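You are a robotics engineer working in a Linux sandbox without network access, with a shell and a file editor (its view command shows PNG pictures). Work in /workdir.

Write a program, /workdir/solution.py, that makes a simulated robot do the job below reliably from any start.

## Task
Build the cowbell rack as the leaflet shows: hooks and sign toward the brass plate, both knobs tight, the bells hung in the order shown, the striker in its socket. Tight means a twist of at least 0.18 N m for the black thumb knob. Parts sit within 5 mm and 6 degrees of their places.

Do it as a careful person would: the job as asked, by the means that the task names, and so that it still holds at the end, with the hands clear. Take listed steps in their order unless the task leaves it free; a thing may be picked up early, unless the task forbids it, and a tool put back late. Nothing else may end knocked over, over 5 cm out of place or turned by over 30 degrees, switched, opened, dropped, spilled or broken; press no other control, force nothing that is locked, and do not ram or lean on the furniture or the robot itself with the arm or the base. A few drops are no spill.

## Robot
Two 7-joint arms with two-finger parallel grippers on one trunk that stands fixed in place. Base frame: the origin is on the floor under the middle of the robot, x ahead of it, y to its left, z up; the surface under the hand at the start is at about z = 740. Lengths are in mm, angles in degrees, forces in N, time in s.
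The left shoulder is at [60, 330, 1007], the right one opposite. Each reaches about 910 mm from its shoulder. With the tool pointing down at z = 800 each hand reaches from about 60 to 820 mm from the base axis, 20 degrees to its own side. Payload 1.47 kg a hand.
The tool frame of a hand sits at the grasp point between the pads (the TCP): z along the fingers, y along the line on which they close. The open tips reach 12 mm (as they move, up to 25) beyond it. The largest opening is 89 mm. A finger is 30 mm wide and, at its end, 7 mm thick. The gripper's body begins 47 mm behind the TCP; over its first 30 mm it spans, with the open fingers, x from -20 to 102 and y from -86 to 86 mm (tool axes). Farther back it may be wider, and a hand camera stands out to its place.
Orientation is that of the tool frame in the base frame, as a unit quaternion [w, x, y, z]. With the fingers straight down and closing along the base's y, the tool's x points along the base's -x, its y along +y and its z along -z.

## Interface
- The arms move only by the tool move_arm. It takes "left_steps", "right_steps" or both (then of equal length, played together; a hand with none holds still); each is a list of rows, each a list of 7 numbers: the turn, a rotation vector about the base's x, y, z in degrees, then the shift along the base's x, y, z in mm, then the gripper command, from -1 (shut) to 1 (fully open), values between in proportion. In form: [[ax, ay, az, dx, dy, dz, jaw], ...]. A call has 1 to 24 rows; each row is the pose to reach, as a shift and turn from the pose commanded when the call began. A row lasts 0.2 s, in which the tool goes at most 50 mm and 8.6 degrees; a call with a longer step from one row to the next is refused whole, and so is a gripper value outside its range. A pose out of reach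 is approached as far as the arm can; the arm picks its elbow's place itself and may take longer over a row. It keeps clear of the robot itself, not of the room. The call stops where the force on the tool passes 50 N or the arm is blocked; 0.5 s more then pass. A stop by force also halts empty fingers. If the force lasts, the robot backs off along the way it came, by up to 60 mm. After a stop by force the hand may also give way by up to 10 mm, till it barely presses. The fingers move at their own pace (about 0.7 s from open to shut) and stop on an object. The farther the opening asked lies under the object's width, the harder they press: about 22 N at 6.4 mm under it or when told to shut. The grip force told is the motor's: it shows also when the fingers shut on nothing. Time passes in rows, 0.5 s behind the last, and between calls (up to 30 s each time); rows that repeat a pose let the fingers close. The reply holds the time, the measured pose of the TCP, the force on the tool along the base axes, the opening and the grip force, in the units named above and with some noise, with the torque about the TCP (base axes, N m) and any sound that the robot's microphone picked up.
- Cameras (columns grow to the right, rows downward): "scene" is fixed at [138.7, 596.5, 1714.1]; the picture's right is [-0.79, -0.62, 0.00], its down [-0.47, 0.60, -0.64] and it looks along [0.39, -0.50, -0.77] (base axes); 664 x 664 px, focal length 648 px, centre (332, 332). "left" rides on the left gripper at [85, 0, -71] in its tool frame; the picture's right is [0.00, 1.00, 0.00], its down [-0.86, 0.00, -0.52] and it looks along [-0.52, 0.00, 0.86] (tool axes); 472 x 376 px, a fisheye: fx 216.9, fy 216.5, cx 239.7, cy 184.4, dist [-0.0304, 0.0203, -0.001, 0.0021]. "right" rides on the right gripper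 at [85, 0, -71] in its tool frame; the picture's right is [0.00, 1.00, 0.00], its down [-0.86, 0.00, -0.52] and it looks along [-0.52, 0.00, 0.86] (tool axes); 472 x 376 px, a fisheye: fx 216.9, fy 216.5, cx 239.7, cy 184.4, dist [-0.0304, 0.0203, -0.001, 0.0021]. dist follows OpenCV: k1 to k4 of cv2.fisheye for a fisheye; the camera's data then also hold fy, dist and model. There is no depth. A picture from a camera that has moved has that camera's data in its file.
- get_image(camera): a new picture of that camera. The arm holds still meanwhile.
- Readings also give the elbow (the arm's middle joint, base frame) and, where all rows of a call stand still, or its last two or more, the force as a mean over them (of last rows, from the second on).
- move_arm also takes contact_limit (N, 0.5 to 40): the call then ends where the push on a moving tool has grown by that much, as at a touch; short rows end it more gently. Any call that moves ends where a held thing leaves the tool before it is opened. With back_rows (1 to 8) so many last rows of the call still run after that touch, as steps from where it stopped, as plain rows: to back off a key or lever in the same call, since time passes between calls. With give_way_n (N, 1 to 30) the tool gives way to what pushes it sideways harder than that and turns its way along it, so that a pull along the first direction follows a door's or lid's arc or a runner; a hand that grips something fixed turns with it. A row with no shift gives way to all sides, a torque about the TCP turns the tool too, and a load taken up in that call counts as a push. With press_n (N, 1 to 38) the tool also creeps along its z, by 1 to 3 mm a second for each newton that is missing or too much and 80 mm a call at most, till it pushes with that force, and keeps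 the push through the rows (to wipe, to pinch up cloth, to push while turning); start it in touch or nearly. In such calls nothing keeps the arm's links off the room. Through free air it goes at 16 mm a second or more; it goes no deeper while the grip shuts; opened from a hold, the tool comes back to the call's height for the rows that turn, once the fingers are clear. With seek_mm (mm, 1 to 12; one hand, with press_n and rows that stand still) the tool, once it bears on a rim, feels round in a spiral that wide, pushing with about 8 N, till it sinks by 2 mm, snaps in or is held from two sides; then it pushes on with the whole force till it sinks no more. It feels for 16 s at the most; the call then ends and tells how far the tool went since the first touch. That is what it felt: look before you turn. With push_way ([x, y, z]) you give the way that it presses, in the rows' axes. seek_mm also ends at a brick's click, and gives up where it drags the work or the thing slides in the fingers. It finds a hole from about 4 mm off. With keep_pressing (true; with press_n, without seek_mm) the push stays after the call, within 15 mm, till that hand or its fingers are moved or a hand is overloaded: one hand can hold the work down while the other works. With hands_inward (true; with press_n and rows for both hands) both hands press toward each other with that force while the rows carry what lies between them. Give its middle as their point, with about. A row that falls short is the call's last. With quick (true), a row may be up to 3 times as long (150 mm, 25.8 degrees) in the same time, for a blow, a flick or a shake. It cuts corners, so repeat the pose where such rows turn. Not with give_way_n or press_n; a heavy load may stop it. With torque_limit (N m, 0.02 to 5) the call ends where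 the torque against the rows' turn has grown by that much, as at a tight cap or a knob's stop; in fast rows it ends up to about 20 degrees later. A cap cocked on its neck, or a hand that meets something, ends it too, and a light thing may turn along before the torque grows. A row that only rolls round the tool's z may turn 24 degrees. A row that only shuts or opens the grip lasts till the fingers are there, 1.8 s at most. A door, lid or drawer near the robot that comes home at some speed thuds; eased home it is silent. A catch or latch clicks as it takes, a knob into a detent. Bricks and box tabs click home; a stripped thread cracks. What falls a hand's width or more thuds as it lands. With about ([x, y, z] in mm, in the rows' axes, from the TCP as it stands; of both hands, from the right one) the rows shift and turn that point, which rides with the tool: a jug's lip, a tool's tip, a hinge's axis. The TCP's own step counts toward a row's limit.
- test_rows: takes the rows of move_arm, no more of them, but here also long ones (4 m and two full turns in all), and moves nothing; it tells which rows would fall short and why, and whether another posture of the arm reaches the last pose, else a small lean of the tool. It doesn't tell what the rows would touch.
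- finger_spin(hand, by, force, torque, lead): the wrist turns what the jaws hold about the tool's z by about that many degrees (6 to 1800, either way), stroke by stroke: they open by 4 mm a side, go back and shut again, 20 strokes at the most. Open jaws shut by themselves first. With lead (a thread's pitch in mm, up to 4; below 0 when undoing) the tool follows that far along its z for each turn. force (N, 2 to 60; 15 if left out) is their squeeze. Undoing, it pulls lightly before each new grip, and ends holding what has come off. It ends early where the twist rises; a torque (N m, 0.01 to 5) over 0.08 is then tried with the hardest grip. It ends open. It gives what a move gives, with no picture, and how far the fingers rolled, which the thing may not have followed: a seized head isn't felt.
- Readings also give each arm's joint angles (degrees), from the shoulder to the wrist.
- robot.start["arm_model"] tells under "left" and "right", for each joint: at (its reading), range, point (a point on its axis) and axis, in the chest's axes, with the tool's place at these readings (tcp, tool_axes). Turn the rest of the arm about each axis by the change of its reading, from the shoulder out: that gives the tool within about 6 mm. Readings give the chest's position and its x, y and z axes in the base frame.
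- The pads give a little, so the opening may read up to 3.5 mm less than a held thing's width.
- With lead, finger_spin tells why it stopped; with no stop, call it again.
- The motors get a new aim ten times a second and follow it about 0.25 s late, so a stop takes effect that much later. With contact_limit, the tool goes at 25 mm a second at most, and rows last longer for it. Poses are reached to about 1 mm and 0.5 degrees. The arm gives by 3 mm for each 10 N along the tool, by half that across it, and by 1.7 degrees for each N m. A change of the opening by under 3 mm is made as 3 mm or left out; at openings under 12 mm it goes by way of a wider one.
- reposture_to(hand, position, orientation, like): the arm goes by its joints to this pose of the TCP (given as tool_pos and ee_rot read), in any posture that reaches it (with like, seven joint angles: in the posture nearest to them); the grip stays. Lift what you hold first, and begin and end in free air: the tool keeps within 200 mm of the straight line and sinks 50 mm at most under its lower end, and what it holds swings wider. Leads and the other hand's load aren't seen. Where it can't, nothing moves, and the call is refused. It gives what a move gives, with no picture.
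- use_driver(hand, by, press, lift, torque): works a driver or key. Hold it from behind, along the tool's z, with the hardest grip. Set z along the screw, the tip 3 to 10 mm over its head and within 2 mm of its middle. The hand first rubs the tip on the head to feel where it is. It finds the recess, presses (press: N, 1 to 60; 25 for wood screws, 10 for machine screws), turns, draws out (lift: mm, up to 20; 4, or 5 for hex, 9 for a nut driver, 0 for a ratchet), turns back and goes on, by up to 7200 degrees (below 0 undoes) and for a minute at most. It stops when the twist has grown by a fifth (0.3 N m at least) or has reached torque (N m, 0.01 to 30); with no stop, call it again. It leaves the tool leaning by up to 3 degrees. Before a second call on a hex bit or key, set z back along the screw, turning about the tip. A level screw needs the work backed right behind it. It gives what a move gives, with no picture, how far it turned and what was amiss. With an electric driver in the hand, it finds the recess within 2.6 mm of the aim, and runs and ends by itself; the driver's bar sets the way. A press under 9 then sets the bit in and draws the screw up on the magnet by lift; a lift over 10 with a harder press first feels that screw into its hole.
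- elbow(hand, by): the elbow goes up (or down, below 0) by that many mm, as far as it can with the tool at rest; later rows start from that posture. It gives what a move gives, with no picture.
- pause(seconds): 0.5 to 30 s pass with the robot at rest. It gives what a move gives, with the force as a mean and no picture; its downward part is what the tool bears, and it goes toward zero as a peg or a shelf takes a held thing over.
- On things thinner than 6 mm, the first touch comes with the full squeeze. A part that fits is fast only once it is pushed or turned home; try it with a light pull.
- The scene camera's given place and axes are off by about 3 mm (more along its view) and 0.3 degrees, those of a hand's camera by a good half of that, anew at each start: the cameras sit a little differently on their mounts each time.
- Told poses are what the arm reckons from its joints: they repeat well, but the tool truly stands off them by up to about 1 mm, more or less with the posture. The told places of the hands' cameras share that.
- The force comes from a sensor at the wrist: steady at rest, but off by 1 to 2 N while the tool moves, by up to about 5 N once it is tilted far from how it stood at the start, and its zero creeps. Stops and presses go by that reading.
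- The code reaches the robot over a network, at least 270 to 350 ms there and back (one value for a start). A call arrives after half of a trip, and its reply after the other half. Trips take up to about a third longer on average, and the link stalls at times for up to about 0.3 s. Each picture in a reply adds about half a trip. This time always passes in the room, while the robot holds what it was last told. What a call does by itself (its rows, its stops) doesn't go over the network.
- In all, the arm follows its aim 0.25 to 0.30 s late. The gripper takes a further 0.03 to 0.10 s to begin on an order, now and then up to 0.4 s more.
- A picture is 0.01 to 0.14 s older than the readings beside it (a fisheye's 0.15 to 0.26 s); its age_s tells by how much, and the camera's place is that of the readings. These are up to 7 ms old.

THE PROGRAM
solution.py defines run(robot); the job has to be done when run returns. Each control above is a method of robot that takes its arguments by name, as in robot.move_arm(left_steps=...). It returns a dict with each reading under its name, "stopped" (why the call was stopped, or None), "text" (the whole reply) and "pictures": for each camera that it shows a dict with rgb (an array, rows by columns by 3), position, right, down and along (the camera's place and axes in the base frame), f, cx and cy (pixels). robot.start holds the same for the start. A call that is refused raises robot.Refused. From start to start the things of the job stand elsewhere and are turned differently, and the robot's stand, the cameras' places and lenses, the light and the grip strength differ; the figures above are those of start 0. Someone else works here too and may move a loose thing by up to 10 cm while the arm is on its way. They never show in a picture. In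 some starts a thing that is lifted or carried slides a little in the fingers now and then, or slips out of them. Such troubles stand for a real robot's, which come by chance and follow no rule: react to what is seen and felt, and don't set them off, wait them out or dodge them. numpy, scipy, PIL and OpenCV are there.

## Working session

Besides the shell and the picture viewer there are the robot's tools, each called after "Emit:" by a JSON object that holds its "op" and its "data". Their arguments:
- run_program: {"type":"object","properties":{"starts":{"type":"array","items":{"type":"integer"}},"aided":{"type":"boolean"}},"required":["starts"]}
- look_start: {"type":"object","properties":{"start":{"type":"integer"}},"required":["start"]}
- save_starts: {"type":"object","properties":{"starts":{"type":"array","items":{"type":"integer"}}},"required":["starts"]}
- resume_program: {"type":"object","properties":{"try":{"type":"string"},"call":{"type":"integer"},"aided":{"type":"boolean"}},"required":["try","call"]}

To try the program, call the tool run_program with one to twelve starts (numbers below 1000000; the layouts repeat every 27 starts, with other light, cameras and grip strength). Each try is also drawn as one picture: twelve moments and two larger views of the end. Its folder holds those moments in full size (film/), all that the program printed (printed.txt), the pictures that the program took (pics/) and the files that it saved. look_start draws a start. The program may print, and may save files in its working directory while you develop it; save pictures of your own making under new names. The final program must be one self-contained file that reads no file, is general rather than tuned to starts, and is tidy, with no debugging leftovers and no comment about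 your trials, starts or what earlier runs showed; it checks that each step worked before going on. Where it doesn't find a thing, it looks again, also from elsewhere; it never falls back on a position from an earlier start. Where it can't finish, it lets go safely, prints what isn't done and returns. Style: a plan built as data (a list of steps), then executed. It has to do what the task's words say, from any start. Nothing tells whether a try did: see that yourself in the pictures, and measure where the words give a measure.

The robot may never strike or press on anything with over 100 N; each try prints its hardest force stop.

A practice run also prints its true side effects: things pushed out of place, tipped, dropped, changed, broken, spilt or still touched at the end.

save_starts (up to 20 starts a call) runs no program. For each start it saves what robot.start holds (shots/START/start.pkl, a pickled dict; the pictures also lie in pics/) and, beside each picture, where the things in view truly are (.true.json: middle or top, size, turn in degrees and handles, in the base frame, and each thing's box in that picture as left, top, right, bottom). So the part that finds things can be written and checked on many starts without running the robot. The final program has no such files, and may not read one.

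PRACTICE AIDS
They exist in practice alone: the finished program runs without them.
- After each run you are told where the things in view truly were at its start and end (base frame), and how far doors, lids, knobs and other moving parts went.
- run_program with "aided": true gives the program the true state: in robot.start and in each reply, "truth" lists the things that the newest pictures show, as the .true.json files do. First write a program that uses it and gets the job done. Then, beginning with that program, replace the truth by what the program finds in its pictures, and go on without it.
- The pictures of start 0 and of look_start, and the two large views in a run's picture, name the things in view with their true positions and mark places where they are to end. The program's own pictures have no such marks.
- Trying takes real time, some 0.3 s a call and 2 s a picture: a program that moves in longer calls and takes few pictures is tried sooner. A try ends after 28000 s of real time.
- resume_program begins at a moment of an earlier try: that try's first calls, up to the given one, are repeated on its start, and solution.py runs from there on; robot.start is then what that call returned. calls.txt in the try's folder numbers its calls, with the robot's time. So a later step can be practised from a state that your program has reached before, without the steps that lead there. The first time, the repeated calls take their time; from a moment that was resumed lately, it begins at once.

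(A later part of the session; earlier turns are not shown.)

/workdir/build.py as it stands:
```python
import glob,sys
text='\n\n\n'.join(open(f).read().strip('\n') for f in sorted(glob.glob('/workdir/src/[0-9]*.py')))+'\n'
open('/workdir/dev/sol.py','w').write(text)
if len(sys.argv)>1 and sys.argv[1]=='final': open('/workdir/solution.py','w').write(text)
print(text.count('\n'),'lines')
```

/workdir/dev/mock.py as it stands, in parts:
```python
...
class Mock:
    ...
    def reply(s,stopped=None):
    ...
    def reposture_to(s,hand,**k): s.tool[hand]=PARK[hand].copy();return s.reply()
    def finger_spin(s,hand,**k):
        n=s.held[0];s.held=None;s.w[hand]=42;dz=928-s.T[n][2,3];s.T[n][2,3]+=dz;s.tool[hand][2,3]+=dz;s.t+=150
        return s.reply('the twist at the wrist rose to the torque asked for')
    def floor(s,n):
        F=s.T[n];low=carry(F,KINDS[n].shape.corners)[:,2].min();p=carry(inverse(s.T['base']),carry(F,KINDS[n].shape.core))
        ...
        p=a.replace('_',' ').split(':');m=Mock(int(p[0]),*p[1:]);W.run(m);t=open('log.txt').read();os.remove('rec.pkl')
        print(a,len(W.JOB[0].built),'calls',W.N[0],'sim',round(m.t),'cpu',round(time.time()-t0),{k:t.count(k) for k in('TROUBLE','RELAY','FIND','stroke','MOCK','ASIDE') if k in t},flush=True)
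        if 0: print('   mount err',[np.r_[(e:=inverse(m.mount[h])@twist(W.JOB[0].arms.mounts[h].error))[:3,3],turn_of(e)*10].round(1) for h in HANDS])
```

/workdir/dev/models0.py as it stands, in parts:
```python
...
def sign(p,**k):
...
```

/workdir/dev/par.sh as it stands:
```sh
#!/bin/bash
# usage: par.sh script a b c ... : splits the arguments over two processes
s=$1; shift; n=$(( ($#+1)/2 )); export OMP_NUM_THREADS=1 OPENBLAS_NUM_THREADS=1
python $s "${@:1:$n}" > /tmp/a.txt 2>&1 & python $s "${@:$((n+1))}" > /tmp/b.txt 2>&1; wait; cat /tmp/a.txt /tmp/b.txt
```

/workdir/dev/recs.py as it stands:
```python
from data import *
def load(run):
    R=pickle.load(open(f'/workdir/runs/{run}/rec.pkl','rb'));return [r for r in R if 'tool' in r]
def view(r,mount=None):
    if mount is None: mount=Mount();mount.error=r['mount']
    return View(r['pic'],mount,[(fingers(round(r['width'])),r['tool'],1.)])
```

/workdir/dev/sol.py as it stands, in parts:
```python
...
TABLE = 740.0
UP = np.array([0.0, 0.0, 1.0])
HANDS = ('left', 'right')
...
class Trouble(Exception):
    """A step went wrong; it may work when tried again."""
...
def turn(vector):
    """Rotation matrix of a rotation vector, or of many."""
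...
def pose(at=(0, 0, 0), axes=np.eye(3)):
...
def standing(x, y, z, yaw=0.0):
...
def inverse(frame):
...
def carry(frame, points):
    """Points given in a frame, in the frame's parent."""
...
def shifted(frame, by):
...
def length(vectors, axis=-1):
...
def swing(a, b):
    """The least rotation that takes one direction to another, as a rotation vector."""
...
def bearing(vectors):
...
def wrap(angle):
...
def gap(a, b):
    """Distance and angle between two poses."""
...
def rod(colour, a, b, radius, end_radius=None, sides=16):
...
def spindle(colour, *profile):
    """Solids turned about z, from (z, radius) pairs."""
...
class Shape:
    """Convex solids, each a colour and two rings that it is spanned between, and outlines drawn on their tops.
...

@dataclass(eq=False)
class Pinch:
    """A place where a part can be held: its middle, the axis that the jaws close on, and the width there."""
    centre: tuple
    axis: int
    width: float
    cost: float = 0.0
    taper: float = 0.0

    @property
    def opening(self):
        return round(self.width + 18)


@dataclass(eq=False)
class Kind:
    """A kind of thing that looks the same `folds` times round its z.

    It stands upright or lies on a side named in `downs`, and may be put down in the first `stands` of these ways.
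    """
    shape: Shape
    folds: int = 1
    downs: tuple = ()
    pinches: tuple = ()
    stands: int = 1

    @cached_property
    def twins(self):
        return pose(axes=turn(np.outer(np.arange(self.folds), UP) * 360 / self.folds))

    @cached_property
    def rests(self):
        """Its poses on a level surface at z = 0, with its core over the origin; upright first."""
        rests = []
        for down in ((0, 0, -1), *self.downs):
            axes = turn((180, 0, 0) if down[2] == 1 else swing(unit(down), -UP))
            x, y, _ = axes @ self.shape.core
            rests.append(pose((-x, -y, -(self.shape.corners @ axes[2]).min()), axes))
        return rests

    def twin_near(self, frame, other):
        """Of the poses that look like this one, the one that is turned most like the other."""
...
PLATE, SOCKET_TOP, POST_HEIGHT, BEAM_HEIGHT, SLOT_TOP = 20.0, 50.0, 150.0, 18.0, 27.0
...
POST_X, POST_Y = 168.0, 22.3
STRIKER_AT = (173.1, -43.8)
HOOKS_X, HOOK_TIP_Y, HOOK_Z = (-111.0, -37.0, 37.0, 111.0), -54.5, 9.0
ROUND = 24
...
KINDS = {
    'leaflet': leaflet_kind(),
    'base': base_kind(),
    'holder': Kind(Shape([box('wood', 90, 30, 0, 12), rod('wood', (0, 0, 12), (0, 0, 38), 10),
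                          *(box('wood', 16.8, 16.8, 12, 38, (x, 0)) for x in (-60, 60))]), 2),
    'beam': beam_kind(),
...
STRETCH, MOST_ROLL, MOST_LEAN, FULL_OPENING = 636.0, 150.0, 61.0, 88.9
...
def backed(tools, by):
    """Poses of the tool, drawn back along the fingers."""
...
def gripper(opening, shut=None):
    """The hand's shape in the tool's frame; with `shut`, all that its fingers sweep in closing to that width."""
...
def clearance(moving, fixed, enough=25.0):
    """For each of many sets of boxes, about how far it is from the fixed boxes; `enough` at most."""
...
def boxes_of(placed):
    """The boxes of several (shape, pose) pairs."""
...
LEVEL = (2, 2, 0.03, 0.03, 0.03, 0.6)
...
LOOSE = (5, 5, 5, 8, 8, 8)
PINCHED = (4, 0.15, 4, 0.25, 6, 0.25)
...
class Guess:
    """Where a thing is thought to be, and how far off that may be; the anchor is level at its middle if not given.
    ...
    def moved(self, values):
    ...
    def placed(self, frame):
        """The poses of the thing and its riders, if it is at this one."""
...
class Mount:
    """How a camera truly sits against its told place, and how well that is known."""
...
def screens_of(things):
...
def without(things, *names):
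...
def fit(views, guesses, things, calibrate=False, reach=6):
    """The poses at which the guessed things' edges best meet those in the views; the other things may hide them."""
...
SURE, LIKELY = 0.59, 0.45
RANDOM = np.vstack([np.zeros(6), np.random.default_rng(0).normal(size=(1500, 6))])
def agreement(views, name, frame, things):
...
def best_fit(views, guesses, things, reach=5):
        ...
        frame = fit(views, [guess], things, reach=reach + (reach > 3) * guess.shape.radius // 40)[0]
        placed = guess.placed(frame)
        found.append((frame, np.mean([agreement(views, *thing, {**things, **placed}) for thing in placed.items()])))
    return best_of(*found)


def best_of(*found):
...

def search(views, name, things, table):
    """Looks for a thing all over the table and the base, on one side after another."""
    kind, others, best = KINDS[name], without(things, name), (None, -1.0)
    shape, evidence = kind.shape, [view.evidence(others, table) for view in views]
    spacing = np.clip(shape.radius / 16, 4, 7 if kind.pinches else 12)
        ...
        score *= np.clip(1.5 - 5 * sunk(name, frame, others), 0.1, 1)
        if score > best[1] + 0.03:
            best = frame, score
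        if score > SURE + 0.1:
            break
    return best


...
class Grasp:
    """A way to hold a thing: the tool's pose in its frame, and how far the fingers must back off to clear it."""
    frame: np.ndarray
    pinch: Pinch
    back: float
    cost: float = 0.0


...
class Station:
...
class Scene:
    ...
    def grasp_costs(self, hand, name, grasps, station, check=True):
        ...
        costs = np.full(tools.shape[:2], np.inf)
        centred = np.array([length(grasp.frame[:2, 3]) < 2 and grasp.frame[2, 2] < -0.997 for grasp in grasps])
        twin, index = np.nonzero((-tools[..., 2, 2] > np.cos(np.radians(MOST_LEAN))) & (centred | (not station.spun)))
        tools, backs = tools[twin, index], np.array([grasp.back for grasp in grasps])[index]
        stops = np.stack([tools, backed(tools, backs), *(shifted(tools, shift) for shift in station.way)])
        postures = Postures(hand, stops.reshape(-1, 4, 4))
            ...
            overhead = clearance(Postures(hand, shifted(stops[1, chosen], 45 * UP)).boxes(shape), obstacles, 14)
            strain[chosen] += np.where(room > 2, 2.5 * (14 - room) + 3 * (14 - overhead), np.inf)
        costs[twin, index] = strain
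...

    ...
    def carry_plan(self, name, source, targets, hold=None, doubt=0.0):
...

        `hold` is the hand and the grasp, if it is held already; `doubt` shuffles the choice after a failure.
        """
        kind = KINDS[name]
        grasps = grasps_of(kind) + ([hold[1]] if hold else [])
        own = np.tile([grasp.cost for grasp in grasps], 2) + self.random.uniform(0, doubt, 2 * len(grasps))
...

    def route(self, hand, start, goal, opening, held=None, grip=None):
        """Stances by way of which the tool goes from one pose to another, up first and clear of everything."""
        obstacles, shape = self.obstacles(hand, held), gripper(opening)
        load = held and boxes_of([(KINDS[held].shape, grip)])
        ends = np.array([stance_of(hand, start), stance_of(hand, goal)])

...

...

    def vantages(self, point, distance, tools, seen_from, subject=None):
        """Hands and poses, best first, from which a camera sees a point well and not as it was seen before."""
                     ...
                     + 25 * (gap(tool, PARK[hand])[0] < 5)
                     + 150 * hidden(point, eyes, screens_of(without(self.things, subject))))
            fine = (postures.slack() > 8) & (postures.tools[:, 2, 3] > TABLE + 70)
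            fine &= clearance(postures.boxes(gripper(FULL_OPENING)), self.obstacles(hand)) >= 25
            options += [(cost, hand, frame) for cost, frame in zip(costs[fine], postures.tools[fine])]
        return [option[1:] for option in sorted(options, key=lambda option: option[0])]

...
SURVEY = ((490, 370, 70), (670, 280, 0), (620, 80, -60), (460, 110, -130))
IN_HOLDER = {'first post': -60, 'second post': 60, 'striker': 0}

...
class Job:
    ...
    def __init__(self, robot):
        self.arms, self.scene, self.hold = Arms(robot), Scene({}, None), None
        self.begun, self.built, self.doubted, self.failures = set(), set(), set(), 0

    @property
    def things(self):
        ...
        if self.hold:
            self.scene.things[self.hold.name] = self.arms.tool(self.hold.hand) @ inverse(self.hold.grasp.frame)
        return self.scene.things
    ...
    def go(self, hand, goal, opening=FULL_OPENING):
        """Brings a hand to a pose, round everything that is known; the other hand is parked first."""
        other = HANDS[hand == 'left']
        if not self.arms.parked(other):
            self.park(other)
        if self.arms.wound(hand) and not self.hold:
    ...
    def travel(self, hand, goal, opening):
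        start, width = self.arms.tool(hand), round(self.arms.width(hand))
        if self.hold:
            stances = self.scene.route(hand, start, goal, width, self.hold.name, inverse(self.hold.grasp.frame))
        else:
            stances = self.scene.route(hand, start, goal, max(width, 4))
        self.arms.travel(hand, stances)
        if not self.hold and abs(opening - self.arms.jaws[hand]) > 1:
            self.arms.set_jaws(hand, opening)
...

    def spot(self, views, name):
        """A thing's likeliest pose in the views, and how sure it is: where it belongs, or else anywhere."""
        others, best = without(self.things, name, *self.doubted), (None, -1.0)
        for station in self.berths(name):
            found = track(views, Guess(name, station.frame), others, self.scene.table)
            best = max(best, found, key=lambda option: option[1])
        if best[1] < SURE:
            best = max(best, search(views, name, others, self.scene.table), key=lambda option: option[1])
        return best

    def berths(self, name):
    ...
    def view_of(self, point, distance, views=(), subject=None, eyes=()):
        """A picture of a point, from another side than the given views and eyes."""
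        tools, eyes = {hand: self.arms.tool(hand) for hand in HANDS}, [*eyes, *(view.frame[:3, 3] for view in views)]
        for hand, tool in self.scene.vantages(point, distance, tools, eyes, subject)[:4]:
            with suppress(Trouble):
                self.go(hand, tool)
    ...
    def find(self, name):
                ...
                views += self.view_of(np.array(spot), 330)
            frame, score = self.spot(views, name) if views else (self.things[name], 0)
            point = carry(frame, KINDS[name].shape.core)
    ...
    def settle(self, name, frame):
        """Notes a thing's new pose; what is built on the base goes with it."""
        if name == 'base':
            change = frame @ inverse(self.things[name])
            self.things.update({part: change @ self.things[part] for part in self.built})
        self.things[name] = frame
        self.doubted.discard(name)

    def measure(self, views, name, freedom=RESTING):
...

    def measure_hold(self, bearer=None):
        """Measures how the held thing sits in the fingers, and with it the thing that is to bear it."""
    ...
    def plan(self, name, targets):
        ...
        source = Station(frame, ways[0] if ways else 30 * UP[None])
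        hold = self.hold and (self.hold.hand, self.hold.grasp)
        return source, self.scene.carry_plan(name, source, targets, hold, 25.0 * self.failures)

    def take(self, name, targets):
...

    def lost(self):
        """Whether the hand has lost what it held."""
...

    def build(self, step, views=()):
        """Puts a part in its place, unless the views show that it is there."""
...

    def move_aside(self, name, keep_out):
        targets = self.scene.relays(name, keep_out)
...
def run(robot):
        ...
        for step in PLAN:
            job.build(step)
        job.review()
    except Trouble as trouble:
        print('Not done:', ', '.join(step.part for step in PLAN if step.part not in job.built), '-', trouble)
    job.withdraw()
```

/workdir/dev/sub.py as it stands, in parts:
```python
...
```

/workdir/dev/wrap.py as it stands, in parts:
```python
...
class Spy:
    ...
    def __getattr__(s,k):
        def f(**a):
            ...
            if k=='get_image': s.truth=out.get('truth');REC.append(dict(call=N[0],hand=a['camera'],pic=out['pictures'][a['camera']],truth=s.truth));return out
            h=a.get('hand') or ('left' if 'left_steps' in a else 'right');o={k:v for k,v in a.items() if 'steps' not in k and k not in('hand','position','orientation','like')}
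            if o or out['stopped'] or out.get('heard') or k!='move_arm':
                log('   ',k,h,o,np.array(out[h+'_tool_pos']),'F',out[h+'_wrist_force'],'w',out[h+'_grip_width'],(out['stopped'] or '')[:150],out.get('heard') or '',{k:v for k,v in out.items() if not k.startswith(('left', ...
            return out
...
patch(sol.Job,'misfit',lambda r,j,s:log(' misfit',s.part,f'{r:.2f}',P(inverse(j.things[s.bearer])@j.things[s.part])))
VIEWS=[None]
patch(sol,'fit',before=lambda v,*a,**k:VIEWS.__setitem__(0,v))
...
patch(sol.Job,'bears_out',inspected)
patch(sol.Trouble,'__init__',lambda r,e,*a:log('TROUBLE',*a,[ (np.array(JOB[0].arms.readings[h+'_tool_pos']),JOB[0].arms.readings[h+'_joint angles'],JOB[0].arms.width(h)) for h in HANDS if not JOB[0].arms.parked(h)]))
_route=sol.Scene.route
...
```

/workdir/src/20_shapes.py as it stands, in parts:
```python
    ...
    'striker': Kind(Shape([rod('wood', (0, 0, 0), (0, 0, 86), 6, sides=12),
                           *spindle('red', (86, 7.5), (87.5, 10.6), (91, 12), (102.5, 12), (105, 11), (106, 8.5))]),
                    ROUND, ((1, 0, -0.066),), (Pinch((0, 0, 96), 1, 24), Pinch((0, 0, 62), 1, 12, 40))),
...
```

View /tmp/a.png

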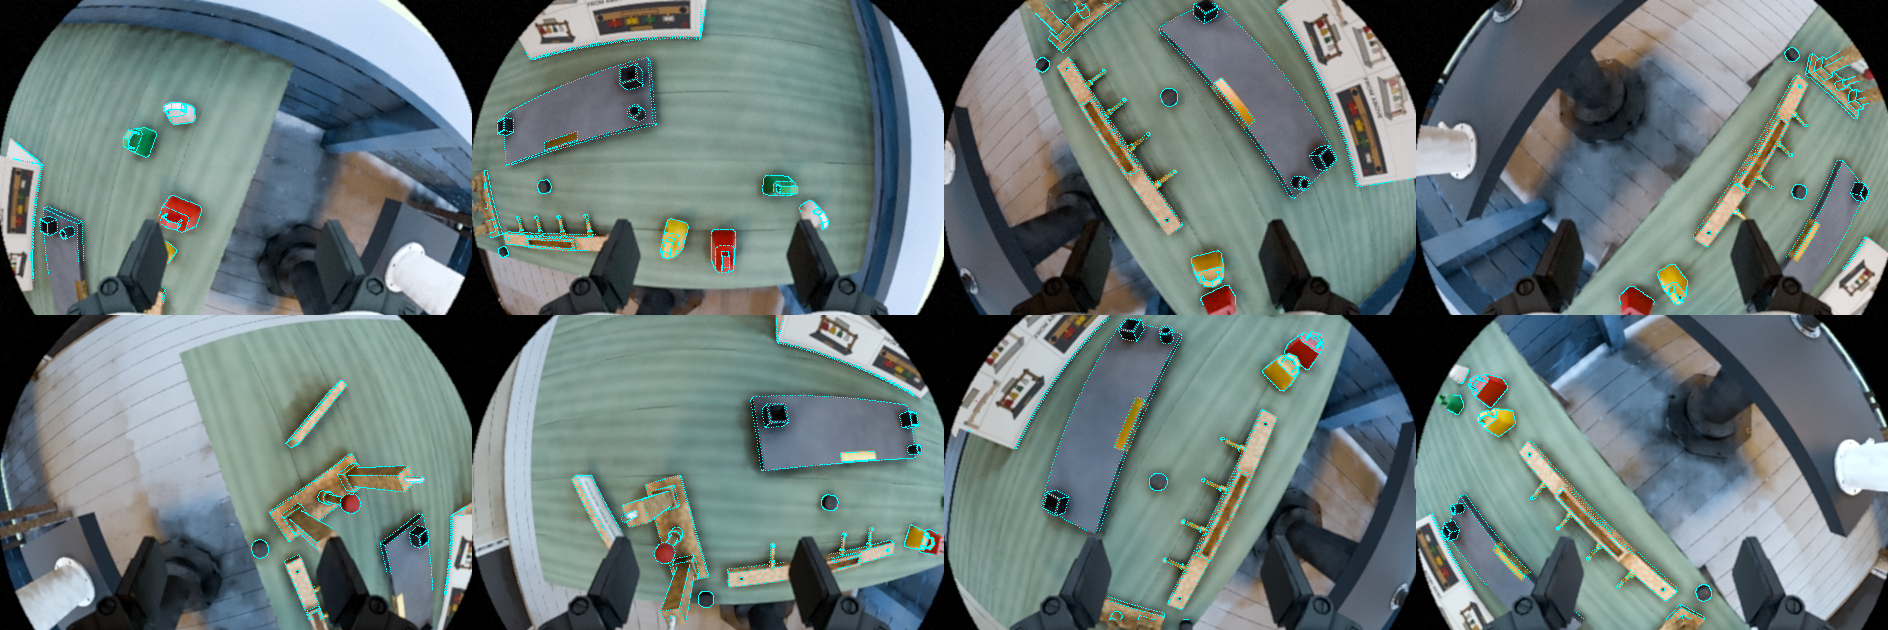

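```bash
cd /workdir && cat > /tmp/e4.py <<'E'
import sys; sys.path.insert(0,'/workdir/dev')
from sub import sub
J='70_job.py';Pn='50_planning.py'
sub(J,'''        self.begun, self.built, self.doubted, self.failures = set(), set(), set(), 0
''','''        self.begun, self.built, self.tight, self.doubted, self.failures = set(), set(), set(), set(), 0
''')
sub(J,'''        other = HANDS[hand == 'left']
        if not self.arms.parked(other):
''','''        other = HANDS[hand == 'left']
        if not self.hold and not self.arms.parked(other):
''')
sub(J,'''        start, width = self.arms.tool(hand), round(self.arms.width(hand))
        if self.hold:
            stances = self.scene.route(hand, start, goal, width, self.hold.name, inverse(self.hold.grasp.frame))
        else:
            stances = self.scene.route(hand, start, goal, max(width, 4))
        self.arms.travel(hand, stances)
''','''        width = max(round(self.arms.width(hand)), 4)
        self.arms.travel(hand, self.scene.route(hand, self.arms.tool(hand), goal, width, self.hold))
''')
sub(J,'''        others, best = without(self.things, name, *self.doubted), (None, -1.0)
        for station in self.berths(name):
            found = track(views, Guess(name, station.frame), others, self.scene.table)
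            best = max(best, found, key=lambda option: option[1])
        if best[1] < SURE:
            best = max(best, search(views, name, others, self.scene.table), key=lambda option: option[1])
        return best
''','''        others, table = without(self.things, name, *self.doubted, *self.rack(name)), self.scene.table
        best = best_of((None, -1), *(track(views, Guess(name, berth.frame), others, table) for berth in self.berths(name)))
        return best if best[1] > SURE else best_of(best, search(views, name, others, table, leaning))

    def rack(self, name):
        """The things that move as one with this thing."""
        rack = {'base', *self.built}
        return rack if name in rack & {step.bearer for step in PLAN} else {name}
''')
sub(J,'''    def spot(self, views, name):''','''    def spot(self, views, name, leaning=False):''')
sub(J,'''        tools, eyes = {hand: self.arms.tool(hand) for hand in HANDS}, [*eyes, *(view.frame[:3, 3] for view in views)]
        for hand, tool in self.scene.vantages(point, distance, tools, eyes, subject)[:4]:
''','''        tools = {hand: self.arms.tool(hand) for hand in ([self.hold.hand] if self.hold else HANDS)}
        eyes = [*eyes, *(view.frame[:3, 3] for view in views)]
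        for hand, tool in self.scene.vantages(point, distance, tools, eyes, subject, self.hold)[:4]:
''')
sub(J,'''self.spot(views, name) if views else''','''self.spot(views, name, stage > 0) if views else''')
sub(J,'''        """Notes a thing's new pose; what is built on the base goes with it."""
        if name == 'base':
            change = frame @ inverse(self.things[name])
            self.things.update({part: change @ self.things[part] for part in self.built})
        self.things[name] = frame
        self.doubted.discard(name)
''','''        """Notes a thing's new pose."""
        change = frame @ inverse(self.things[name])
        self.things.update({part: change @ self.things[part] for part in self.rack(name)})
        self.doubted.discard(name)
''')
t=open('/workdir/src/'+J).read()
a=t.index('    def measure_hold(');b=t.index('    def lost(')
t=t[:a]+'''    def measure_hold(self, step=None):
        """Measures how the held thing sits in the fingers and, in the same picture, the thing that is to bear it."""
        name, hand, grasp = self.hold.name, self.hold.hand, self.hold.grasp
        views, tool, things = [self.arms.look(hand)], self.arms.tool(hand), self.things
        guesses = [Guess(name, things[name], PINCHED, pose(carry(things[name], grasp.pinch.centre), tool[:3, :3]))]
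        if step:
            posts = tuple((post, inverse(things[step.bearer]) @ things[post]) for post in step.studs)
            guesses.append(Guess(step.bearer, things[step.bearer], LEVEL, riders=posts))
        found = [track(views, guess, things, self.scene.table) for guess in guesses]
        if step and found[1][1] < LIKELY - 0.05 * (1 + self.failures):
            self.doubted.add('base')
            raise Trouble(f'the {step.bearer} is not where it was')
        guesses = [replace(guess, frame=frame) for guess, (frame, score) in zip(guesses, found) if score > LIKELY - 0.1]
        for guess, frame in zip(guesses, fit(views, guesses, things, True, 3) if guesses else ()):
            if guess.name == name:
                self.hold.grasp = replace(grasp, frame=inverse(frame) @ tool, room=-1)
            else:
                self.settle(guess.name, frame)

    # ------------------------------------------------------------------------------------------------ handling

    def plan(self, name, targets):
        """The station that a thing is at, and the first leg of its way to the targets."""
        frame, kind = self.things[name], KINDS[name]
        berths = [berth for berth in self.berths(name) if gap(kind.twin_near(frame, berth.frame), berth.frame)[0] < 15]
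        source = replace(berths[0], frame=frame) if berths else Station(frame, 30 * UP[None])
        return source, self.scene.carry_plan(name, source, targets, self.hold, 25.0 * self.failures)

    def take(self, name, targets):
        """Picks a thing up with a grasp that suits its way to the targets."""
        source, leg = self.plan(name, targets)
        hand, grasp, pinch = leg.hand, leg.grasp, leg.grasp.pinch
        self.things[name] = leg.start
        self.go(hand, backed(leg.start @ grasp.frame, grasp.back), pinch.opening)
        self.measure([self.arms.look(hand)], name)
        distance, angle = gap(self.things[name], leg.start)
        if distance > 8 or angle > 12:
            raise Trouble(f'the {name} has moved')
        tool = self.things[name] @ grasp.frame
        self.arms.move(hand, backed(tool, grasp.back))
        if self.arms.feel(hand, tool, 5) < 3:
            self.arms.set_jaws(hand, 0)
            if source.spun and pinch.holds(self.arms.width(hand)):
                tool = self.unscrew(name, hand, pinch)
        if not pinch.holds(self.arms.width(hand)):
            self.doubted.add(name)
            self.let_go(hand, grasp)
            raise Trouble(f'the fingers missed the {name}')
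        self.hold = Hold(name, hand, grasp)
        for shift in source.way:
            self.arms.move(hand, shifted(tool, shift))
        self.measure_hold()

    def unscrew(self, name, hand, pinch):
        """Turns a knob back until it has come off in the fingers; gives the tool's pose then."""
        self.tight.discard(name)
        for _ in range(5):
            self.arms.spin(hand, -1080)
            if pinch.holds(self.arms.width(hand)):
                break
        return self.arms.tool(hand)

    def let_go(self, hand, grasp):
        self.scene.things, self.hold = self.things, None
        self.arms.set_jaws(hand, grasp.pinch.opening)
        self.arms.move(hand, backed(self.arms.tool(hand), grasp.back))

    def put(self, targets, step=None):
        """Carries the held thing on and leaves it; tells whether that was at a target."""
        name, hand = self.hold.name, self.hold.hand
        leg = self.plan(name, targets)[1]
        step, way = step if leg.target in targets else None, leg.target.way
        self.go(hand, shifted(leg.end, way[-1]) @ self.hold.grasp.frame)
        frame = self.line_up(leg, step)
        tool, grasp = frame @ self.hold.grasp.frame, self.hold.grasp
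        near = len(way) == 1 or self.arms.feel(hand, shifted(tool, way[0]), 3) < 2
        if not (near and getattr(self, step.fixing if step else 'stand')(hand, tool, step)):
            for shift in way if near else way[1:]:
                self.arms.move(hand, shifted(tool, shift))
            raise Trouble(f'the {name} does not go into its place')
        self.let_go(hand, grasp)
        self.things[name] = frame
        if not step:
            self.measure([self.arms.look(hand)], name)
        return leg.target in targets

    def line_up(self, leg, step):
        """Brings the held thing to the outer end of the way to its place, by sight; gives its pose in that place.

        After failures the aim is set off a little, each time another way.
        """
        name, hand, frame = self.hold.name, self.hold.hand, leg.end
        aside = turn(137 * self.failures * UP)[0] * np.clip(0.5 * self.failures - 0.5, 0, 1.5)
        for _ in range(3):
            self.measure_hold(step)
            if step:
                frame = shifted(KINDS[name].twin_near(step.station(self.things).frame, frame), aside)
            hover = shifted(frame, leg.target.way[-1]) @ self.hold.grasp.frame
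            distance, angle = gap(hover, self.arms.tool(hand))
            if distance > 12 or angle > 6 or (leg.target.spun and not self.hold.grasp.centred):
                raise Trouble(f'the {name} has slid in the fingers')
            self.arms.move(hand, hover)
            if distance < 3 and angle < 1.5:
                break
        return frame

    def lower(self, hand, tool, beyond, limit):
        """Lowers the hand to a touch, at most so far beyond a pose; tells how far above that pose it is then."""
        self.arms.feel(hand, shifted(tool, -beyond * UP), limit)
        return self.arms.tool(hand)[2, 3] - tool[2, 3]

    def stand(self, hand, tool, _):
        return self.lower(hand, tool, 3, 3) < 4

    def hang(self, hand, tool, _):
        return self.lower(hand, tool, 0, 3) < 4

    def seat(self, hand, tool, step):
        if self.lower(hand, tool, 4, 6) > step.depth - 4 and not step.studs:
            self.arms.seek(hand, 10)
        return self.arms.tool(hand)[2, 3] - tool[2, 3] < min(step.depth - 4, 8)

    def screw(self, hand, tool, step):
        if self.lower(hand, tool, 0, 4) > step.depth:
            self.arms.seek(hand, 6)
        if self.arms.tool(hand)[2, 3] - tool[2, 3] > step.depth:
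            return False
        if any('torque asked for' in self.arms.spin(hand, 1080, torque=TWIST) for _ in range(5)):
            self.tight.add(step.part)
        return True

    # ------------------------------------------------------------------------------------------------ the steps

    def persist(self, work):
        """Repeats a piece of work until it tells that it is done, mending what goes wrong."""
        self.failures = 0
        for _ in range(18):
            try:
                for name in KINDS:
                    if name in self.doubted and (not self.hold or name == 'base'):
                        self.find(name)
                if work():
                    return
            except Trouble:
                self.failures += 1
                self.recover()
                if self.failures > 7:
                    raise
        raise Trouble('the work makes no headway')

'''+t[b:]
open('/workdir/src/'+J,'w').write(t)
sub(J,'''        hold = self.hold
        return hold and self.arms.width(hold.hand) < hold.grasp.pinch.width - hold.grasp.pinch.taper - 5
''','''        return self.hold and not self.hold.grasp.pinch.holds(self.arms.width(self.hold.hand))
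''')
sub('20_shapes.py','''        return round(self.width + 18)
''','''        return round(self.width + 18)

    def holds(self, width):
        """Whether shut jaws that stand this wide have the part."""
        return -5 - self.taper < width - self.width < 3
''')
t=open('/workdir/src/'+J).read()
a=t.index('    def build(');b=t.index('    def move_aside(')
t=t[:a]+'''    def build(self, step):
        """Puts a part in its place, unless it is seen to be there."""
        views = []

        def work():
            fast = step.fixing != 'screw' or step.part in self.tight
            if step.part in self.begun and fast and not self.hold and self.misfit(step) < 4:
                seen, views[:] = views[:], []
                if self.inspect(step, seen):
                    return True
            self.begun.add(step.part)
            views.clear()
            if self.bring(step.part, [step.station(self.things)], step):
                views.append(self.arms.look(min(HANDS, key=self.arms.parked)))

        self.built.discard(step.part)
        self.persist(work)
        frame, core = self.things[step.part], KINDS[step.part].shape.core
        upright = turn(swing(frame[:3, 2], UP)) @ frame[:3, :3]
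        x, y, _ = carry(frame, core) - upright @ core
        self.things[step.part] = pose((x, y, step.station(self.things).frame[2, 3]), upright)
        self.built.add(step.part)

    def review(self):
        """Looks over what is built, and mends what has been upset, unless other parts rest on it."""
        views, built = [], [step for step in PLAN if step.part in self.built]
        for x in (-70, 70):
            views += self.view_of(carry(self.things['base'], (x, -15, 140)), 260, views, eyes=self.rack_ends())
        with suppress(Trouble):
            self.measure(views, 'base')
        for step in built:
            laden = any(step.part in (other.bearer, *other.studs) for other in built)
            if not laden and not self.bears_out(step, views):
                self.build(step)

'''+t[b:]
open('/workdir/src/'+J,'w').write(t)
sub(J,'''

@dataclass(eq=False)
class Hold:
    name: str
    hand: str
    grasp: Grasp
''','')
sub(J,'''IN_HOLDER = {''','''TWIST = 0.25
IN_HOLDER = {''')
sub(Pn,'''    """A way to hold a thing: the tool's pose in its frame, and how far the fingers must back off to clear it."""
    frame: np.ndarray
    pinch: Pinch
    back: float
    cost: float = 0.0
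''','''    """A way to hold a thing: the tool's pose in its frame, how far the fingers must back off to clear it, and
    the least room that the hand needs beside other things."""
    frame: np.ndarray
    pinch: Pinch
    back: float
    cost: float = 0.0
    room: float = 2.0

    @property
    def centred(self):
        """Whether the tool's axis is the thing's."""
        return length(self.frame[:2, 3]) < 2 and self.frame[2, 2] < -0.998


@dataclass(eq=False)
class Hold:
    name: str
    hand: str
    grasp: Grasp

    @property
    def boxes(self):
        """The held thing's boxes in the tool's frame."""
        return boxes_of([(KINDS[self.name].shape, inverse(self.grasp.frame))])
''')
sub(Pn,'''        centred = np.array([length(grasp.frame[:2, 3]) < 2 and grasp.frame[2, 2] < -0.997 for grasp in grasps])
        twin, index = np.nonzero((-tools[..., 2, 2] > np.cos(np.radians(MOST_LEAN))) & (centred | (not station.spun)))
        tools, backs = tools[twin, index], np.array([grasp.back for grasp in grasps])[index]
''','''        suited = [not station.spun or grasp.centred for grasp in grasps]
        twin, index = np.nonzero((-tools[..., 2, 2] > np.cos(np.radians(MOST_LEAN))) & suited)
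        tools, (backs, needs) = tools[twin, index], np.array([(grasp.back, grasp.room) for grasp in grasps])[index].T
''')
sub(Pn,'np.where(room > 2, 2.5 *','np.where(room > needs[chosen], 2.5 *')
sub(Pn,'''        `hold` is the hand and the grasp, if it is held already; `doubt`''','''        `hold` tells how it is held, if it is; `doubt`''')
sub(Pn,'[hold[1]]','[hold.grasp]');sub(Pn,'hold[0]','hold.hand')
sub(Pn,'''opening, held=None, grip=None):''','''opening, hold=None):''')
sub(Pn,'''        obstacles, shape = self.obstacles(hand, held), gripper(opening)
        load = held and boxes_of([(KINDS[held].shape, grip)])
''','''        obstacles, shape, load = self.obstacles(hand, hold and hold.name), gripper(opening), hold and hold.boxes
''')
sub(Pn,'seen_from, subject=None):','seen_from, subject, hold):')
sub(Pn,'''            fine &= clearance(postures.boxes(gripper(FULL_OPENING)), self.obstacles(hand)) >= 25
''','''            boxes = postures.boxes(gripper(FULL_OPENING), hold and hold.boxes)
            fine &= clearance(boxes, self.obstacles(hand, hold and hold.name)) >= 25
''')
sub(Pn,'screens_of(without(self.things, subject))','screens_of(without(self.things, subject, hold and hold.name))')
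S='45_search.py'
sub(S,'''def search(views, name, things, table):
    """Looks for a thing all over the table and the base, on one side after another."""
    kind, others, best = KINDS[name], without(things, name), (None, -1.0)
''','''def search(views, name, things, table, leaning):
    """Looks for a thing all over the table and the base, on one side after another; then leaning, if asked to."""
    kind, others, best, tried = KINDS[name], without(things, name), (None, -1.0), []
''')
sub(S,'''        if score > best[1] + 0.03:
            best = frame, score
        if score > SURE + 0.1:
            break
    return best
''','''        best = (frame, score) if score > best[1] + 0.03 else best
        tried.append(frame)
        if score > SURE + 0.1:
            return best
    for frame in tried if leaning and kind.pinches else ():
        for spread in (3, 2, 1, 0.5):
            near = Guess(name, frame).moved(RANDOM * LOOSE * spread)
            lowest = (near[:, 2] @ np.c_[shape.corners, np.ones(len(shape.corners))].T).min(1)
            frames = likeliest(views, evidence, shape, shifted(near, (TABLE - lowest).clip(0)[:, None] * UP))
            frame = frames[0]
        frame, score = best_fit(views, [Guess(name, frame, LOOSE) for frame in frames], others)
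        best = (frame, score) if score > best[1] + 0.06 and sunk(name, frame, others) < 0.1 else best
    return best
''')
Q='80_plan.py'
t=open('/workdir/src/'+Q).read()
a=t.index('@dataclass')
t=t[:a]+'''@dataclass(eq=False)
class Step:
    """A part and its place on the part that bears it.

    The part comes free when it has risen by `depth`; it comes in from `ahead` of its place or, with `aside`, from
    the robot's side, where it does not hide the place. `fixing` names the work that puts it there, and `studs`
    the posts that it has to meet.
    """
    part: str
    bearer: str
    place: tuple
    fixing: str
    depth: float
    ahead: float = 0.0
    aside: float = 0.0
    studs: tuple = ()

    def station(self, things):
        frame = things[self.bearer] @ pose(self.place)
        if self.studs and set(self.studs) <= set(things):
            a, b = (carry(things[post], (0, 0, POST_HEIGHT + 20)) for post in self.studs)
            if length((a + b) / 2 - frame[:3, 3] - 20 * UP) < 8:
                frame = standing(*(a + b)[:2] / 2, frame[2, 3], bearing((b - a) * np.sign((b - a) @ frame[:3, 0])))
        way = [UP * (self.depth + (0 if self.ahead else 17))]
        if self.ahead or self.aside:
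            way.append(way[0] - (self.ahead + self.aside * np.sign(frame[0, 1])) * frame[:3, 1])
        return Station(frame, np.array(way), spun=self.fixing == 'screw')


def hanging(bell, hook):
    top = KINDS[bell].shape.corners[:, 2].max()
    return Step(bell, 'beam', (HOOKS_X[hook], -37, 15.5 - top), 'hang', 13, ahead=42)


PLAN = [
    Step('first post', 'base', (-POST_X, POST_Y, PLATE), 'seat', 30),
    Step('second post', 'base', (POST_X, POST_Y, PLATE), 'seat', 30),
    Step('beam', 'base', (0, POST_Y, PLATE + POST_HEIGHT), 'seat', 27, aside=65, studs=('first post', 'second post')),
    Step('first knob', 'beam', (-POST_X, 0, BEAM_HEIGHT), 'screw', 8),
    Step('second knob', 'beam', (POST_X, 0, BEAM_HEIGHT), 'screw', 8),
    Step('sign', 'beam', (0, 0, BEAM_HEIGHT), 'seat', 9, aside=38),
    hanging('red bell', 0),
    hanging('yellow bell', 1),
    hanging('green bell', 2),
    hanging('white bell', 3),
    Step('striker', 'base', (*STRIKER_AT, PLATE), 'seat', 28),
]
'''
open('/workdir/src/'+Q,'w').write(t)
sub('90_run.py','''            job.build(step)
''','''            try:
                job.build(step)
            except Trouble:
                job.withdraw()
                job.review()
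                job.build(step)
''')
sub('dev/wrap.py',"'F',out[h+'_wrist_force'],","'F',out[h+'_wrist_force'],'T',out.get(h+'_torque'),")
sub('dev/wrap.py',"            h=a.get('hand')","            s.text=out.get('text')\n            h=a.get('hand')")
sub('dev/wrap.py',"for h in HANDS if not JOB[0].arms.parked(h)]))","for h in HANDS if not JOB[0].arms.parked(h)],(getattr(JOB[0].arms.robot,'text','') or '')[:300].replace('\\n',' ') if 'short' in a[0] else ''))")
sub('dev/wrap.py',"VIEWS=[None]","""def held(r,j,step=None):
    n=j.hold.name;log('  hold',n,tr(n,j.things[n]),*((step.bearer,tr(step.bearer,j.things[step.bearer])) if step else ()),'mount',j.arms.mounts[j.hold.hand].error*[1,1,1,10,10,10])
patch(sol.Job,'measure_hold',held)
VIEWS=[None]""")
E
python /tmp/e4.py && python build.py && cat > dev/t_hold.py <<'E'
"""Replays the recorded in-hand measurements with the current code; relative errors against the (rounded) truth."""
from recs import *
import sol
from t_survey import Rb
def terr(n,F,truth):
    key=n.split()[0] if 'bell' in n else n.split()[-1];m=carry(F,KINDS[n].shape.middle);c=[x for x in truth if key in x['name'].split()]
    return min((np.array(x['centre'])-m for x in c),key=length) if c else np.full(3,np.nan)
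sc=[];tk=sol.track
def t(*a):
    r=tk(*a);sc.append(round(float(r[1]),2));return r
sol.track=t
for run in sys.argv[1:]:
    j=Job(Rb());E=[]
    for h,(e,i,c) in pickle.load(open(f'/workdir/v/mount_{run}.pkl','rb')).items(): m=j.arms.mounts[h];m.error,m.information,m.table_colour=e,i,c
    for r in load(run):
        if not r['hold']: continue
        n,G=r['hold'];h=r['hand'];st=[s for s in PLAN if s.part==n][0];T=dict(r['things']);j.scene.things=T;j.scene.table=r['table']
        for k in T:
            if k!=n and (k=='base' or any(s.part==k and length(s.station(T).frame[:3,3]-T[k][:3,3])<8 for s in PLAN)):
                z={'base':740,'beam':910}.get(k,760 if 'post' in k else T[k][2,3]);T[k]=standing(*T[k][:2,3],z,bearing(T[k][:3,0]))
        j.built={s.part for s in PLAN[:PLAN.index(st)]};j.hold=Hold(n,h,Grasp(G,KINDS[n].pinches[0],0))
        j.arms.tool=lambda h:r['tool'];j.arms.look=lambda h:view(r,j.arms.mounts[h]);sc.clear()
        near=length(st.station(T).frame[:3,3]-T[n][:3,3])<70
        try: j.measure_hold(st if near else None)
        except Trouble as e: print(e)
        a=terr(n,j.things[n],r['truth'])
        if near:
            b=terr(st.bearer,j.things[st.bearer],r['truth'])
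            if st.studs: b=np.nanmean([terr(p,j.things[p],r['truth']) for p in st.studs],0)
            E.append(a-b);print(run[-1],r['call'],h[0],n[:9],sc,'rel',(a-b).round(1),'abs',b.round(1))
    print('rms',np.sqrt(np.nanmean(np.square(E),0)),[m.error for m in j.arms.mounts.values()])
E
cd dev && ./par.sh t_hold.py 016_start0 016_start3 016_start2 016_start6
```

```text
1837 lines
0 59 l first pos [0.79, 0.77] rel [ 1.  -0.6  0.2] abs [-0.7  0.8  0. ]
0 92 l second po [0.86, 0.66] rel [ 0.4  0.1 -0.6] abs [-0.6 -0.1  0. ]
the base is not where it was
0 123 l beam [0.76, 0.24] rel [ 1.5  0.7 -4.6] abs [-1.6  0.2 -0.5]
the base is not where it was
0 127 l beam [0.76, 0.26] rel [ 1.5  0.4 -1. ] abs [-1.5  1.1 -0.5]
0 153 l first kno [0.89, 0.82] rel [-0.1  0.  -0.1] abs [-0.5  0.7 -0.5]
rms [1.05 0.46 2.14] [array([-1.42, -0.23, -1.02, -0.03, -0.16,  0.01]), array([ 1.33,  1.22, -3.22,  0.05,  0.16,  0.13])]
3 113 l first pos [0.79, 0.53] rel [-0.5 -0.5 -0.7] abs [ 1.7 -0.2 -0. ]
3 159 l second po [0.84, 0.68] rel [-1.   0.2 -0.5] abs [ 1.1  1.1 -0. ]
3 163 l second po [0.85, 0.71] rel [-1.3 -0.4  0.1] abs [0.9 0.7 0. ]
the base is not where it was
3 198 r beam [0.76, 0.25] rel [-1.6  1.2  0.4] abs [ 0.6  0.6 -0.5]
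the base is not where it was
3 202 r beam [0.76, 0.25] rel [ 1.2 -0.9 -0.9] abs [-0.6  0.5 -0.5]
the base is not where it was
3 213 r beam [0.73, 0.26] rel [ 1.5 -0.8 -0.4] abs [-0.6 -0.  -0.5]
the base is not where it was
3 217 r beam [0.74, 0.26] rel [ 1.1 -0.4 -0.9] abs [-0.7  0.3 -0.5]
3 243 r first kno [0.88, 0.74] rel [-0.4 -0.2  1. ] abs [ 0.4  1.3 -0.5]
3 274 l second kn [0.86, 0.76] rel [-0.7 -0.1 -0.1] abs [ 1.5  0.4 -0.5]
3 303 l sign [0.66, 0.76] rel [-0.8 -0.   0.7] abs [ 1.2  0.6 -0.5]
3 335 r red bell [0.76, 0.66] rel [-1.2 -0.5 -0.3] abs [ 1.1  1.2 -0.5]
3 364 r yellow be [0.76, 0.65] rel [-0.1 -0.7  1.2] abs [-0.1  1.2 -0.5]
3 390 r green bel [0.78, 0.59] rel [ 0.  -0.7  1.4] abs [-0.9  0.8 -0.5]
3 442 l white bel [0.76, 0.58] rel [-1.1 -0.4  0.6] abs [ 1.5  1.1 -0.5]
3 467 l striker [0.78, 0.65] rel [-0.7 -2.1  1.1] abs [-0.   1.5  0. ]
3 471 l striker [0.82, 0.65] rel [-1.  -1.2  1. ] abs [0.5 1.1 0. ]
3 482 l striker [0.74, 0.62] rel [-1.2 -2.   2.3] abs [0. 1. 0.]
3 484 l striker [0.78, 0.61] rel [-1.5 -2.5  2.2] abs [0.7 1.2 0. ]
3 488 l striker [0.79, 0.61] rel [-1.6 -2.7  2.8] abs [ 0.2  1.7 -0. ]
3 527 r red bell [0.78, 0.61] rel [-1.7 -0.2 -0.2] abs [ 1.4  0.8 -0.5]
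3 529 r red bell [0.78, 0.63] rel [-1.  -0.6  0.6] abs [ 0.9  0.7 -0.5]
rms [1.12 1.17 1.18] [array([-0.45,  0.35,  0.24, -0.03, -0.01, -0.04]), array([ 1.3 ,  0.74,  1.34, -0.04, -0.07, -0.11])]
2 49 l first pos [0.84, 0.81] rel [ 0.2  0.6 -0.7] abs [ 0.   1.5 -0. ]
2 98 r second po [0.8, 0.63] rel [ 0.8  0.3 -1.1] abs [1.4 0.2 0. ]
the base is not where it was
2 133 r beam [0.75, 0.18] rel [-1.4 -1.1  0.5] abs [ 1.2 -0.2 -0.5]
the base is not where it was
2 137 r beam [0.75, 0.18] rel [-3.8  0.7  0.8] abs [ 3.7 -1.6 -0.5]
the base is not where it was
2 148 r beam [0.75, 0.18] rel [-2.6  1.   0.8] abs [ 3.4 -1.8 -0.5]
the base is not where it was
2 159 r beam [0.75, 0.17] rel [-3.7  0.3  0.7] abs [ 3.9 -1.8 -0.5]
the base is not where it was
2 170 r beam [0.75, 0.13] rel [-3.7  1.3  1.5] abs [ 4.4 -2.  -0.5]
the base is not where it was
2 172 r beam [0.75, 0.15] rel [-3.7  1.1  0.9] abs [ 4.4 -2.  -0.5]
the base is not where it was
2 174 r beam [0.75, 0.17] rel [-3.8  1.   0.7] abs [ 4.4 -2.  -0.5]
the base is not where it was
2 183 r beam [0.75, 0.14] rel [-3.9  0.1 -0.2] abs [ 4.5 -1.6 -0.5]
the base is not where it was
2 185 r beam [0.76, 0.14] rel [-4.   0.5  0.9] abs [ 4.5 -1.6 -0.5]
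rms [3.17 0.82 0.87] [array([-1.87,  0.2 ,  1.6 ,  0.07, -0.03,  0.02]), array([ 0.56,  1.37, -0.4 ,  0.22, -0.28,  0.32])]
6 42 l first pos [0.82, 0.78] rel [-0.4  0.2 -0.5] abs [ 1.  -0.2  0. ]
6 46 l first pos [0.81, 0.74] rel [ 0.1 -0.8 -0.6] abs [ 0.3 -0.1  0. ]
6 73 l second po [0.85, 0.72] rel [0.5 0.2 0.1] abs [-0.4 -0.4 -0. ]
the base is not where it was
6 95 l beam [0.77, 0.24] rel [ 1.1  0.7 -0.2] abs [-0.6 -1.4 -0.5]
6 123 l first kno [0.88, 0.78] rel [-0.2 -0.6  0.6] abs [ 0.1 -0.  -0.5]
6 149 l second kn [0.88, 0.77] rel [ 0.4 -0.   0.6] abs [-0.2 -0.3 -0.5]
6 180 l sign [0.81, 0.79] rel [-0.7 -0.5  0.3] abs [ 0.5 -0.7 -0.5]
6 208 l red bell [0.75, 0.74] rel [ 0.2 -0.4  0.9] abs [ 0.7  0.1 -0.5]
6 212 l red bell [0.74, 0.71] rel [ 0.1 -0.6  0.9] abs [ 0.9  0.5 -0.5]
6 235 l yellow be [0.79, 0.71] rel [2.1 0.2 1.8] abs [-1.2  0.  -0.5]
6 264 r green bel [0.74, 0.5] rel [ 1.  -0.5  0.2] abs [-1.8  0.3 -0.5]
6 266 r green bel [0.75, 0.51] rel [ 0.9 -0.6 -0. ] abs [-1.7 -0.3 -0.5]
6 293 r white bel [0.59, 0.7] rel [0.5 0.3 0.5] abs [ 1.4 -0.1 -0.5]
6 322 l striker [0.74, 0.63] rel [-1.7 -2.4  2.2] abs [-0.9 -0.1  0. ]
rms [0.91 0.79 0.92] [array([ 0.15,  0.49,  0.77,  0.09, -0.14, -0.16]), array([-0.59,  0.74, -2.43,  0.29,  0.15, -0.01])]
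```

```bash
cd /workdir && cat > /tmp/e5.py <<'E'
import sys; sys.path.insert(0,'/workdir/dev')
from sub import sub
sub('45_search.py','''        placed = guess.placed(frame)
        found.append((frame, np.mean([agreement(views, *thing, {**things, **placed}) for thing in placed.items()])))
''','''        found.append((frame, agreement(views, guess.name, frame, {**things, **guess.placed(frame)})))
''')
E
python /tmp/e5.py; python build.py; cd dev; cat > t_v.py <<'E'
from recs import *
import sol
S=[(run,r) for run,cs in(('016_start3',(463,467,471)),('016_start6',(317,322))) for r in load(run) if r['call'] in cs]
M={run:pickle.load(open(f'/workdir/v/mount_{run}.pkl','rb')) for run in('016_start3','016_start6')}
def vw(run,r):
    m=Mount();m.error,m.information,m.table_colour=M[run][r['hand']];return view(r,m)
V=[vw(*s) for s in S]
def kind(R,rs,a,top,c): return Kind(Shape([rod('wood',(0,0,0),(0,0,a),rs,sides=12),*spindle('red',(a,R-4.5),(a+1.5,R-1.4),(a+5,R),(top-c,R),(top-.3*c,R-.3*c),(top,R-c))]),ROUND,((1,0,-.06),),KINDS['striker'].pinches)
for p in [(12,6,86,106,3.5),(11.6,6,86,106,3.5),(12,5.7,86,106,3.5),(11.6,5.8,86,106,3.5),(12,6,86,106,5),(12,6,87,106,3.5),(11.8,6,86,106,4.5),(12.3,6,86,106,3.5)]:
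    sol.KINDS['striker']=kind(*p);o=[]
    for (run,r),v in zip(S,V):
        F=r['tool']@inverse(r['hold'][1]);g=Guess('striker',F,PINCHED,pose(carry(F,(0,0,96)),r['tool'][:3,:3]))
        f,s=track([v],g,{**r['things'],'striker':F},r['table']);t=[x for x in r['truth'] if 'striker' in x['name']][0]
        o.append(np.r_[(np.array(t['centre'])-carry(f,(0,0,53)))@r['tool'][:3,:3],s])
    o=np.array(o);print(p,o[:3].mean(0),o[3:].mean(0))
E
python t_v.py
```

```text
1836 lines
(12, 6, 86, 106, 3.5) [ 1.18  0.17 -0.69  0.77] [ 2.24  0.13 -2.26  0.75]
(11.6, 6, 86, 106, 3.5) [-0.19  0.17  1.01  0.77] [ 1.5   0.13 -1.33  0.76]
(12, 5.7, 86, 106, 3.5) [-1.8   0.19  3.48  0.72] [ 1.68  0.14 -1.85  0.7 ]
(11.6, 5.8, 86, 106, 3.5) [-0.45  0.18  1.14  0.76] [ 1.01  0.13 -0.94  0.72]
(12, 6, 86, 106, 5) [0.02 0.17 1.08 0.77] [ 1.43  0.14 -0.82  0.79]
(12, 6, 87, 106, 3.5) [0.33 0.17 0.17 0.77] [ 1.17  0.13 -1.26  0.76]
(11.8, 6, 86, 106, 4.5) [-0.25  0.17  1.31  0.79] [ 1.31  0.13 -0.81  0.76]
(12.3, 6, 86, 106, 3.5) [-0.49  0.18  2.16  0.73] [ 2.84  0.13 -2.98  0.75]
```

```bash
cd /workdir && cat > /tmp/e5.py <<'E'
import sys; sys.path.insert(0,'/workdir/dev')
from sub import sub
sub('20_shapes.py','(86, 7.5), (87.5, 10.6), (91, 12), (102.5, 12), (105, 11), (106, 8.5)','(86, 7), (87.5, 10.5), (91, 12), (101, 12), (104.5, 10.5), (106, 7)')
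sub('dev/mock.py','''    def finger_spin(s,hand,**k):
''','''    def finger_spin(s,hand,**k):
        if k['by']<0:
            n=s.held[0];s.T[n][2,3]+=6;s.tool[hand][2,3]+=6;return s.reply('off')
''')
sub('dev/mock.py',"'cpu',round(time.time()-t0),","'cpu',round(time.time()-t0),'MB',__import__('resource').getrusage(0).ru_maxrss//1000,")
E
python /tmp/e5.py; python build.py; dev/par.sh dev/mock.py 6 7 2 3
```

```text
1836 lines
6 11 calls 286 sim 849 cpu 51 MB 421 {}
7 11 calls 411 sim 1094 cpu 68 MB 496 {'RELAY': 8, 'FIND': 1, 'stroke': 1, 'ASIDE': 1}
2 11 calls 337 sim 974 cpu 54 MB 409 {'RELAY': 4}
3 11 calls 332 sim 953 cpu 60 MB 492 {'RELAY': 2, 'FIND': 1, 'stroke': 1}
```

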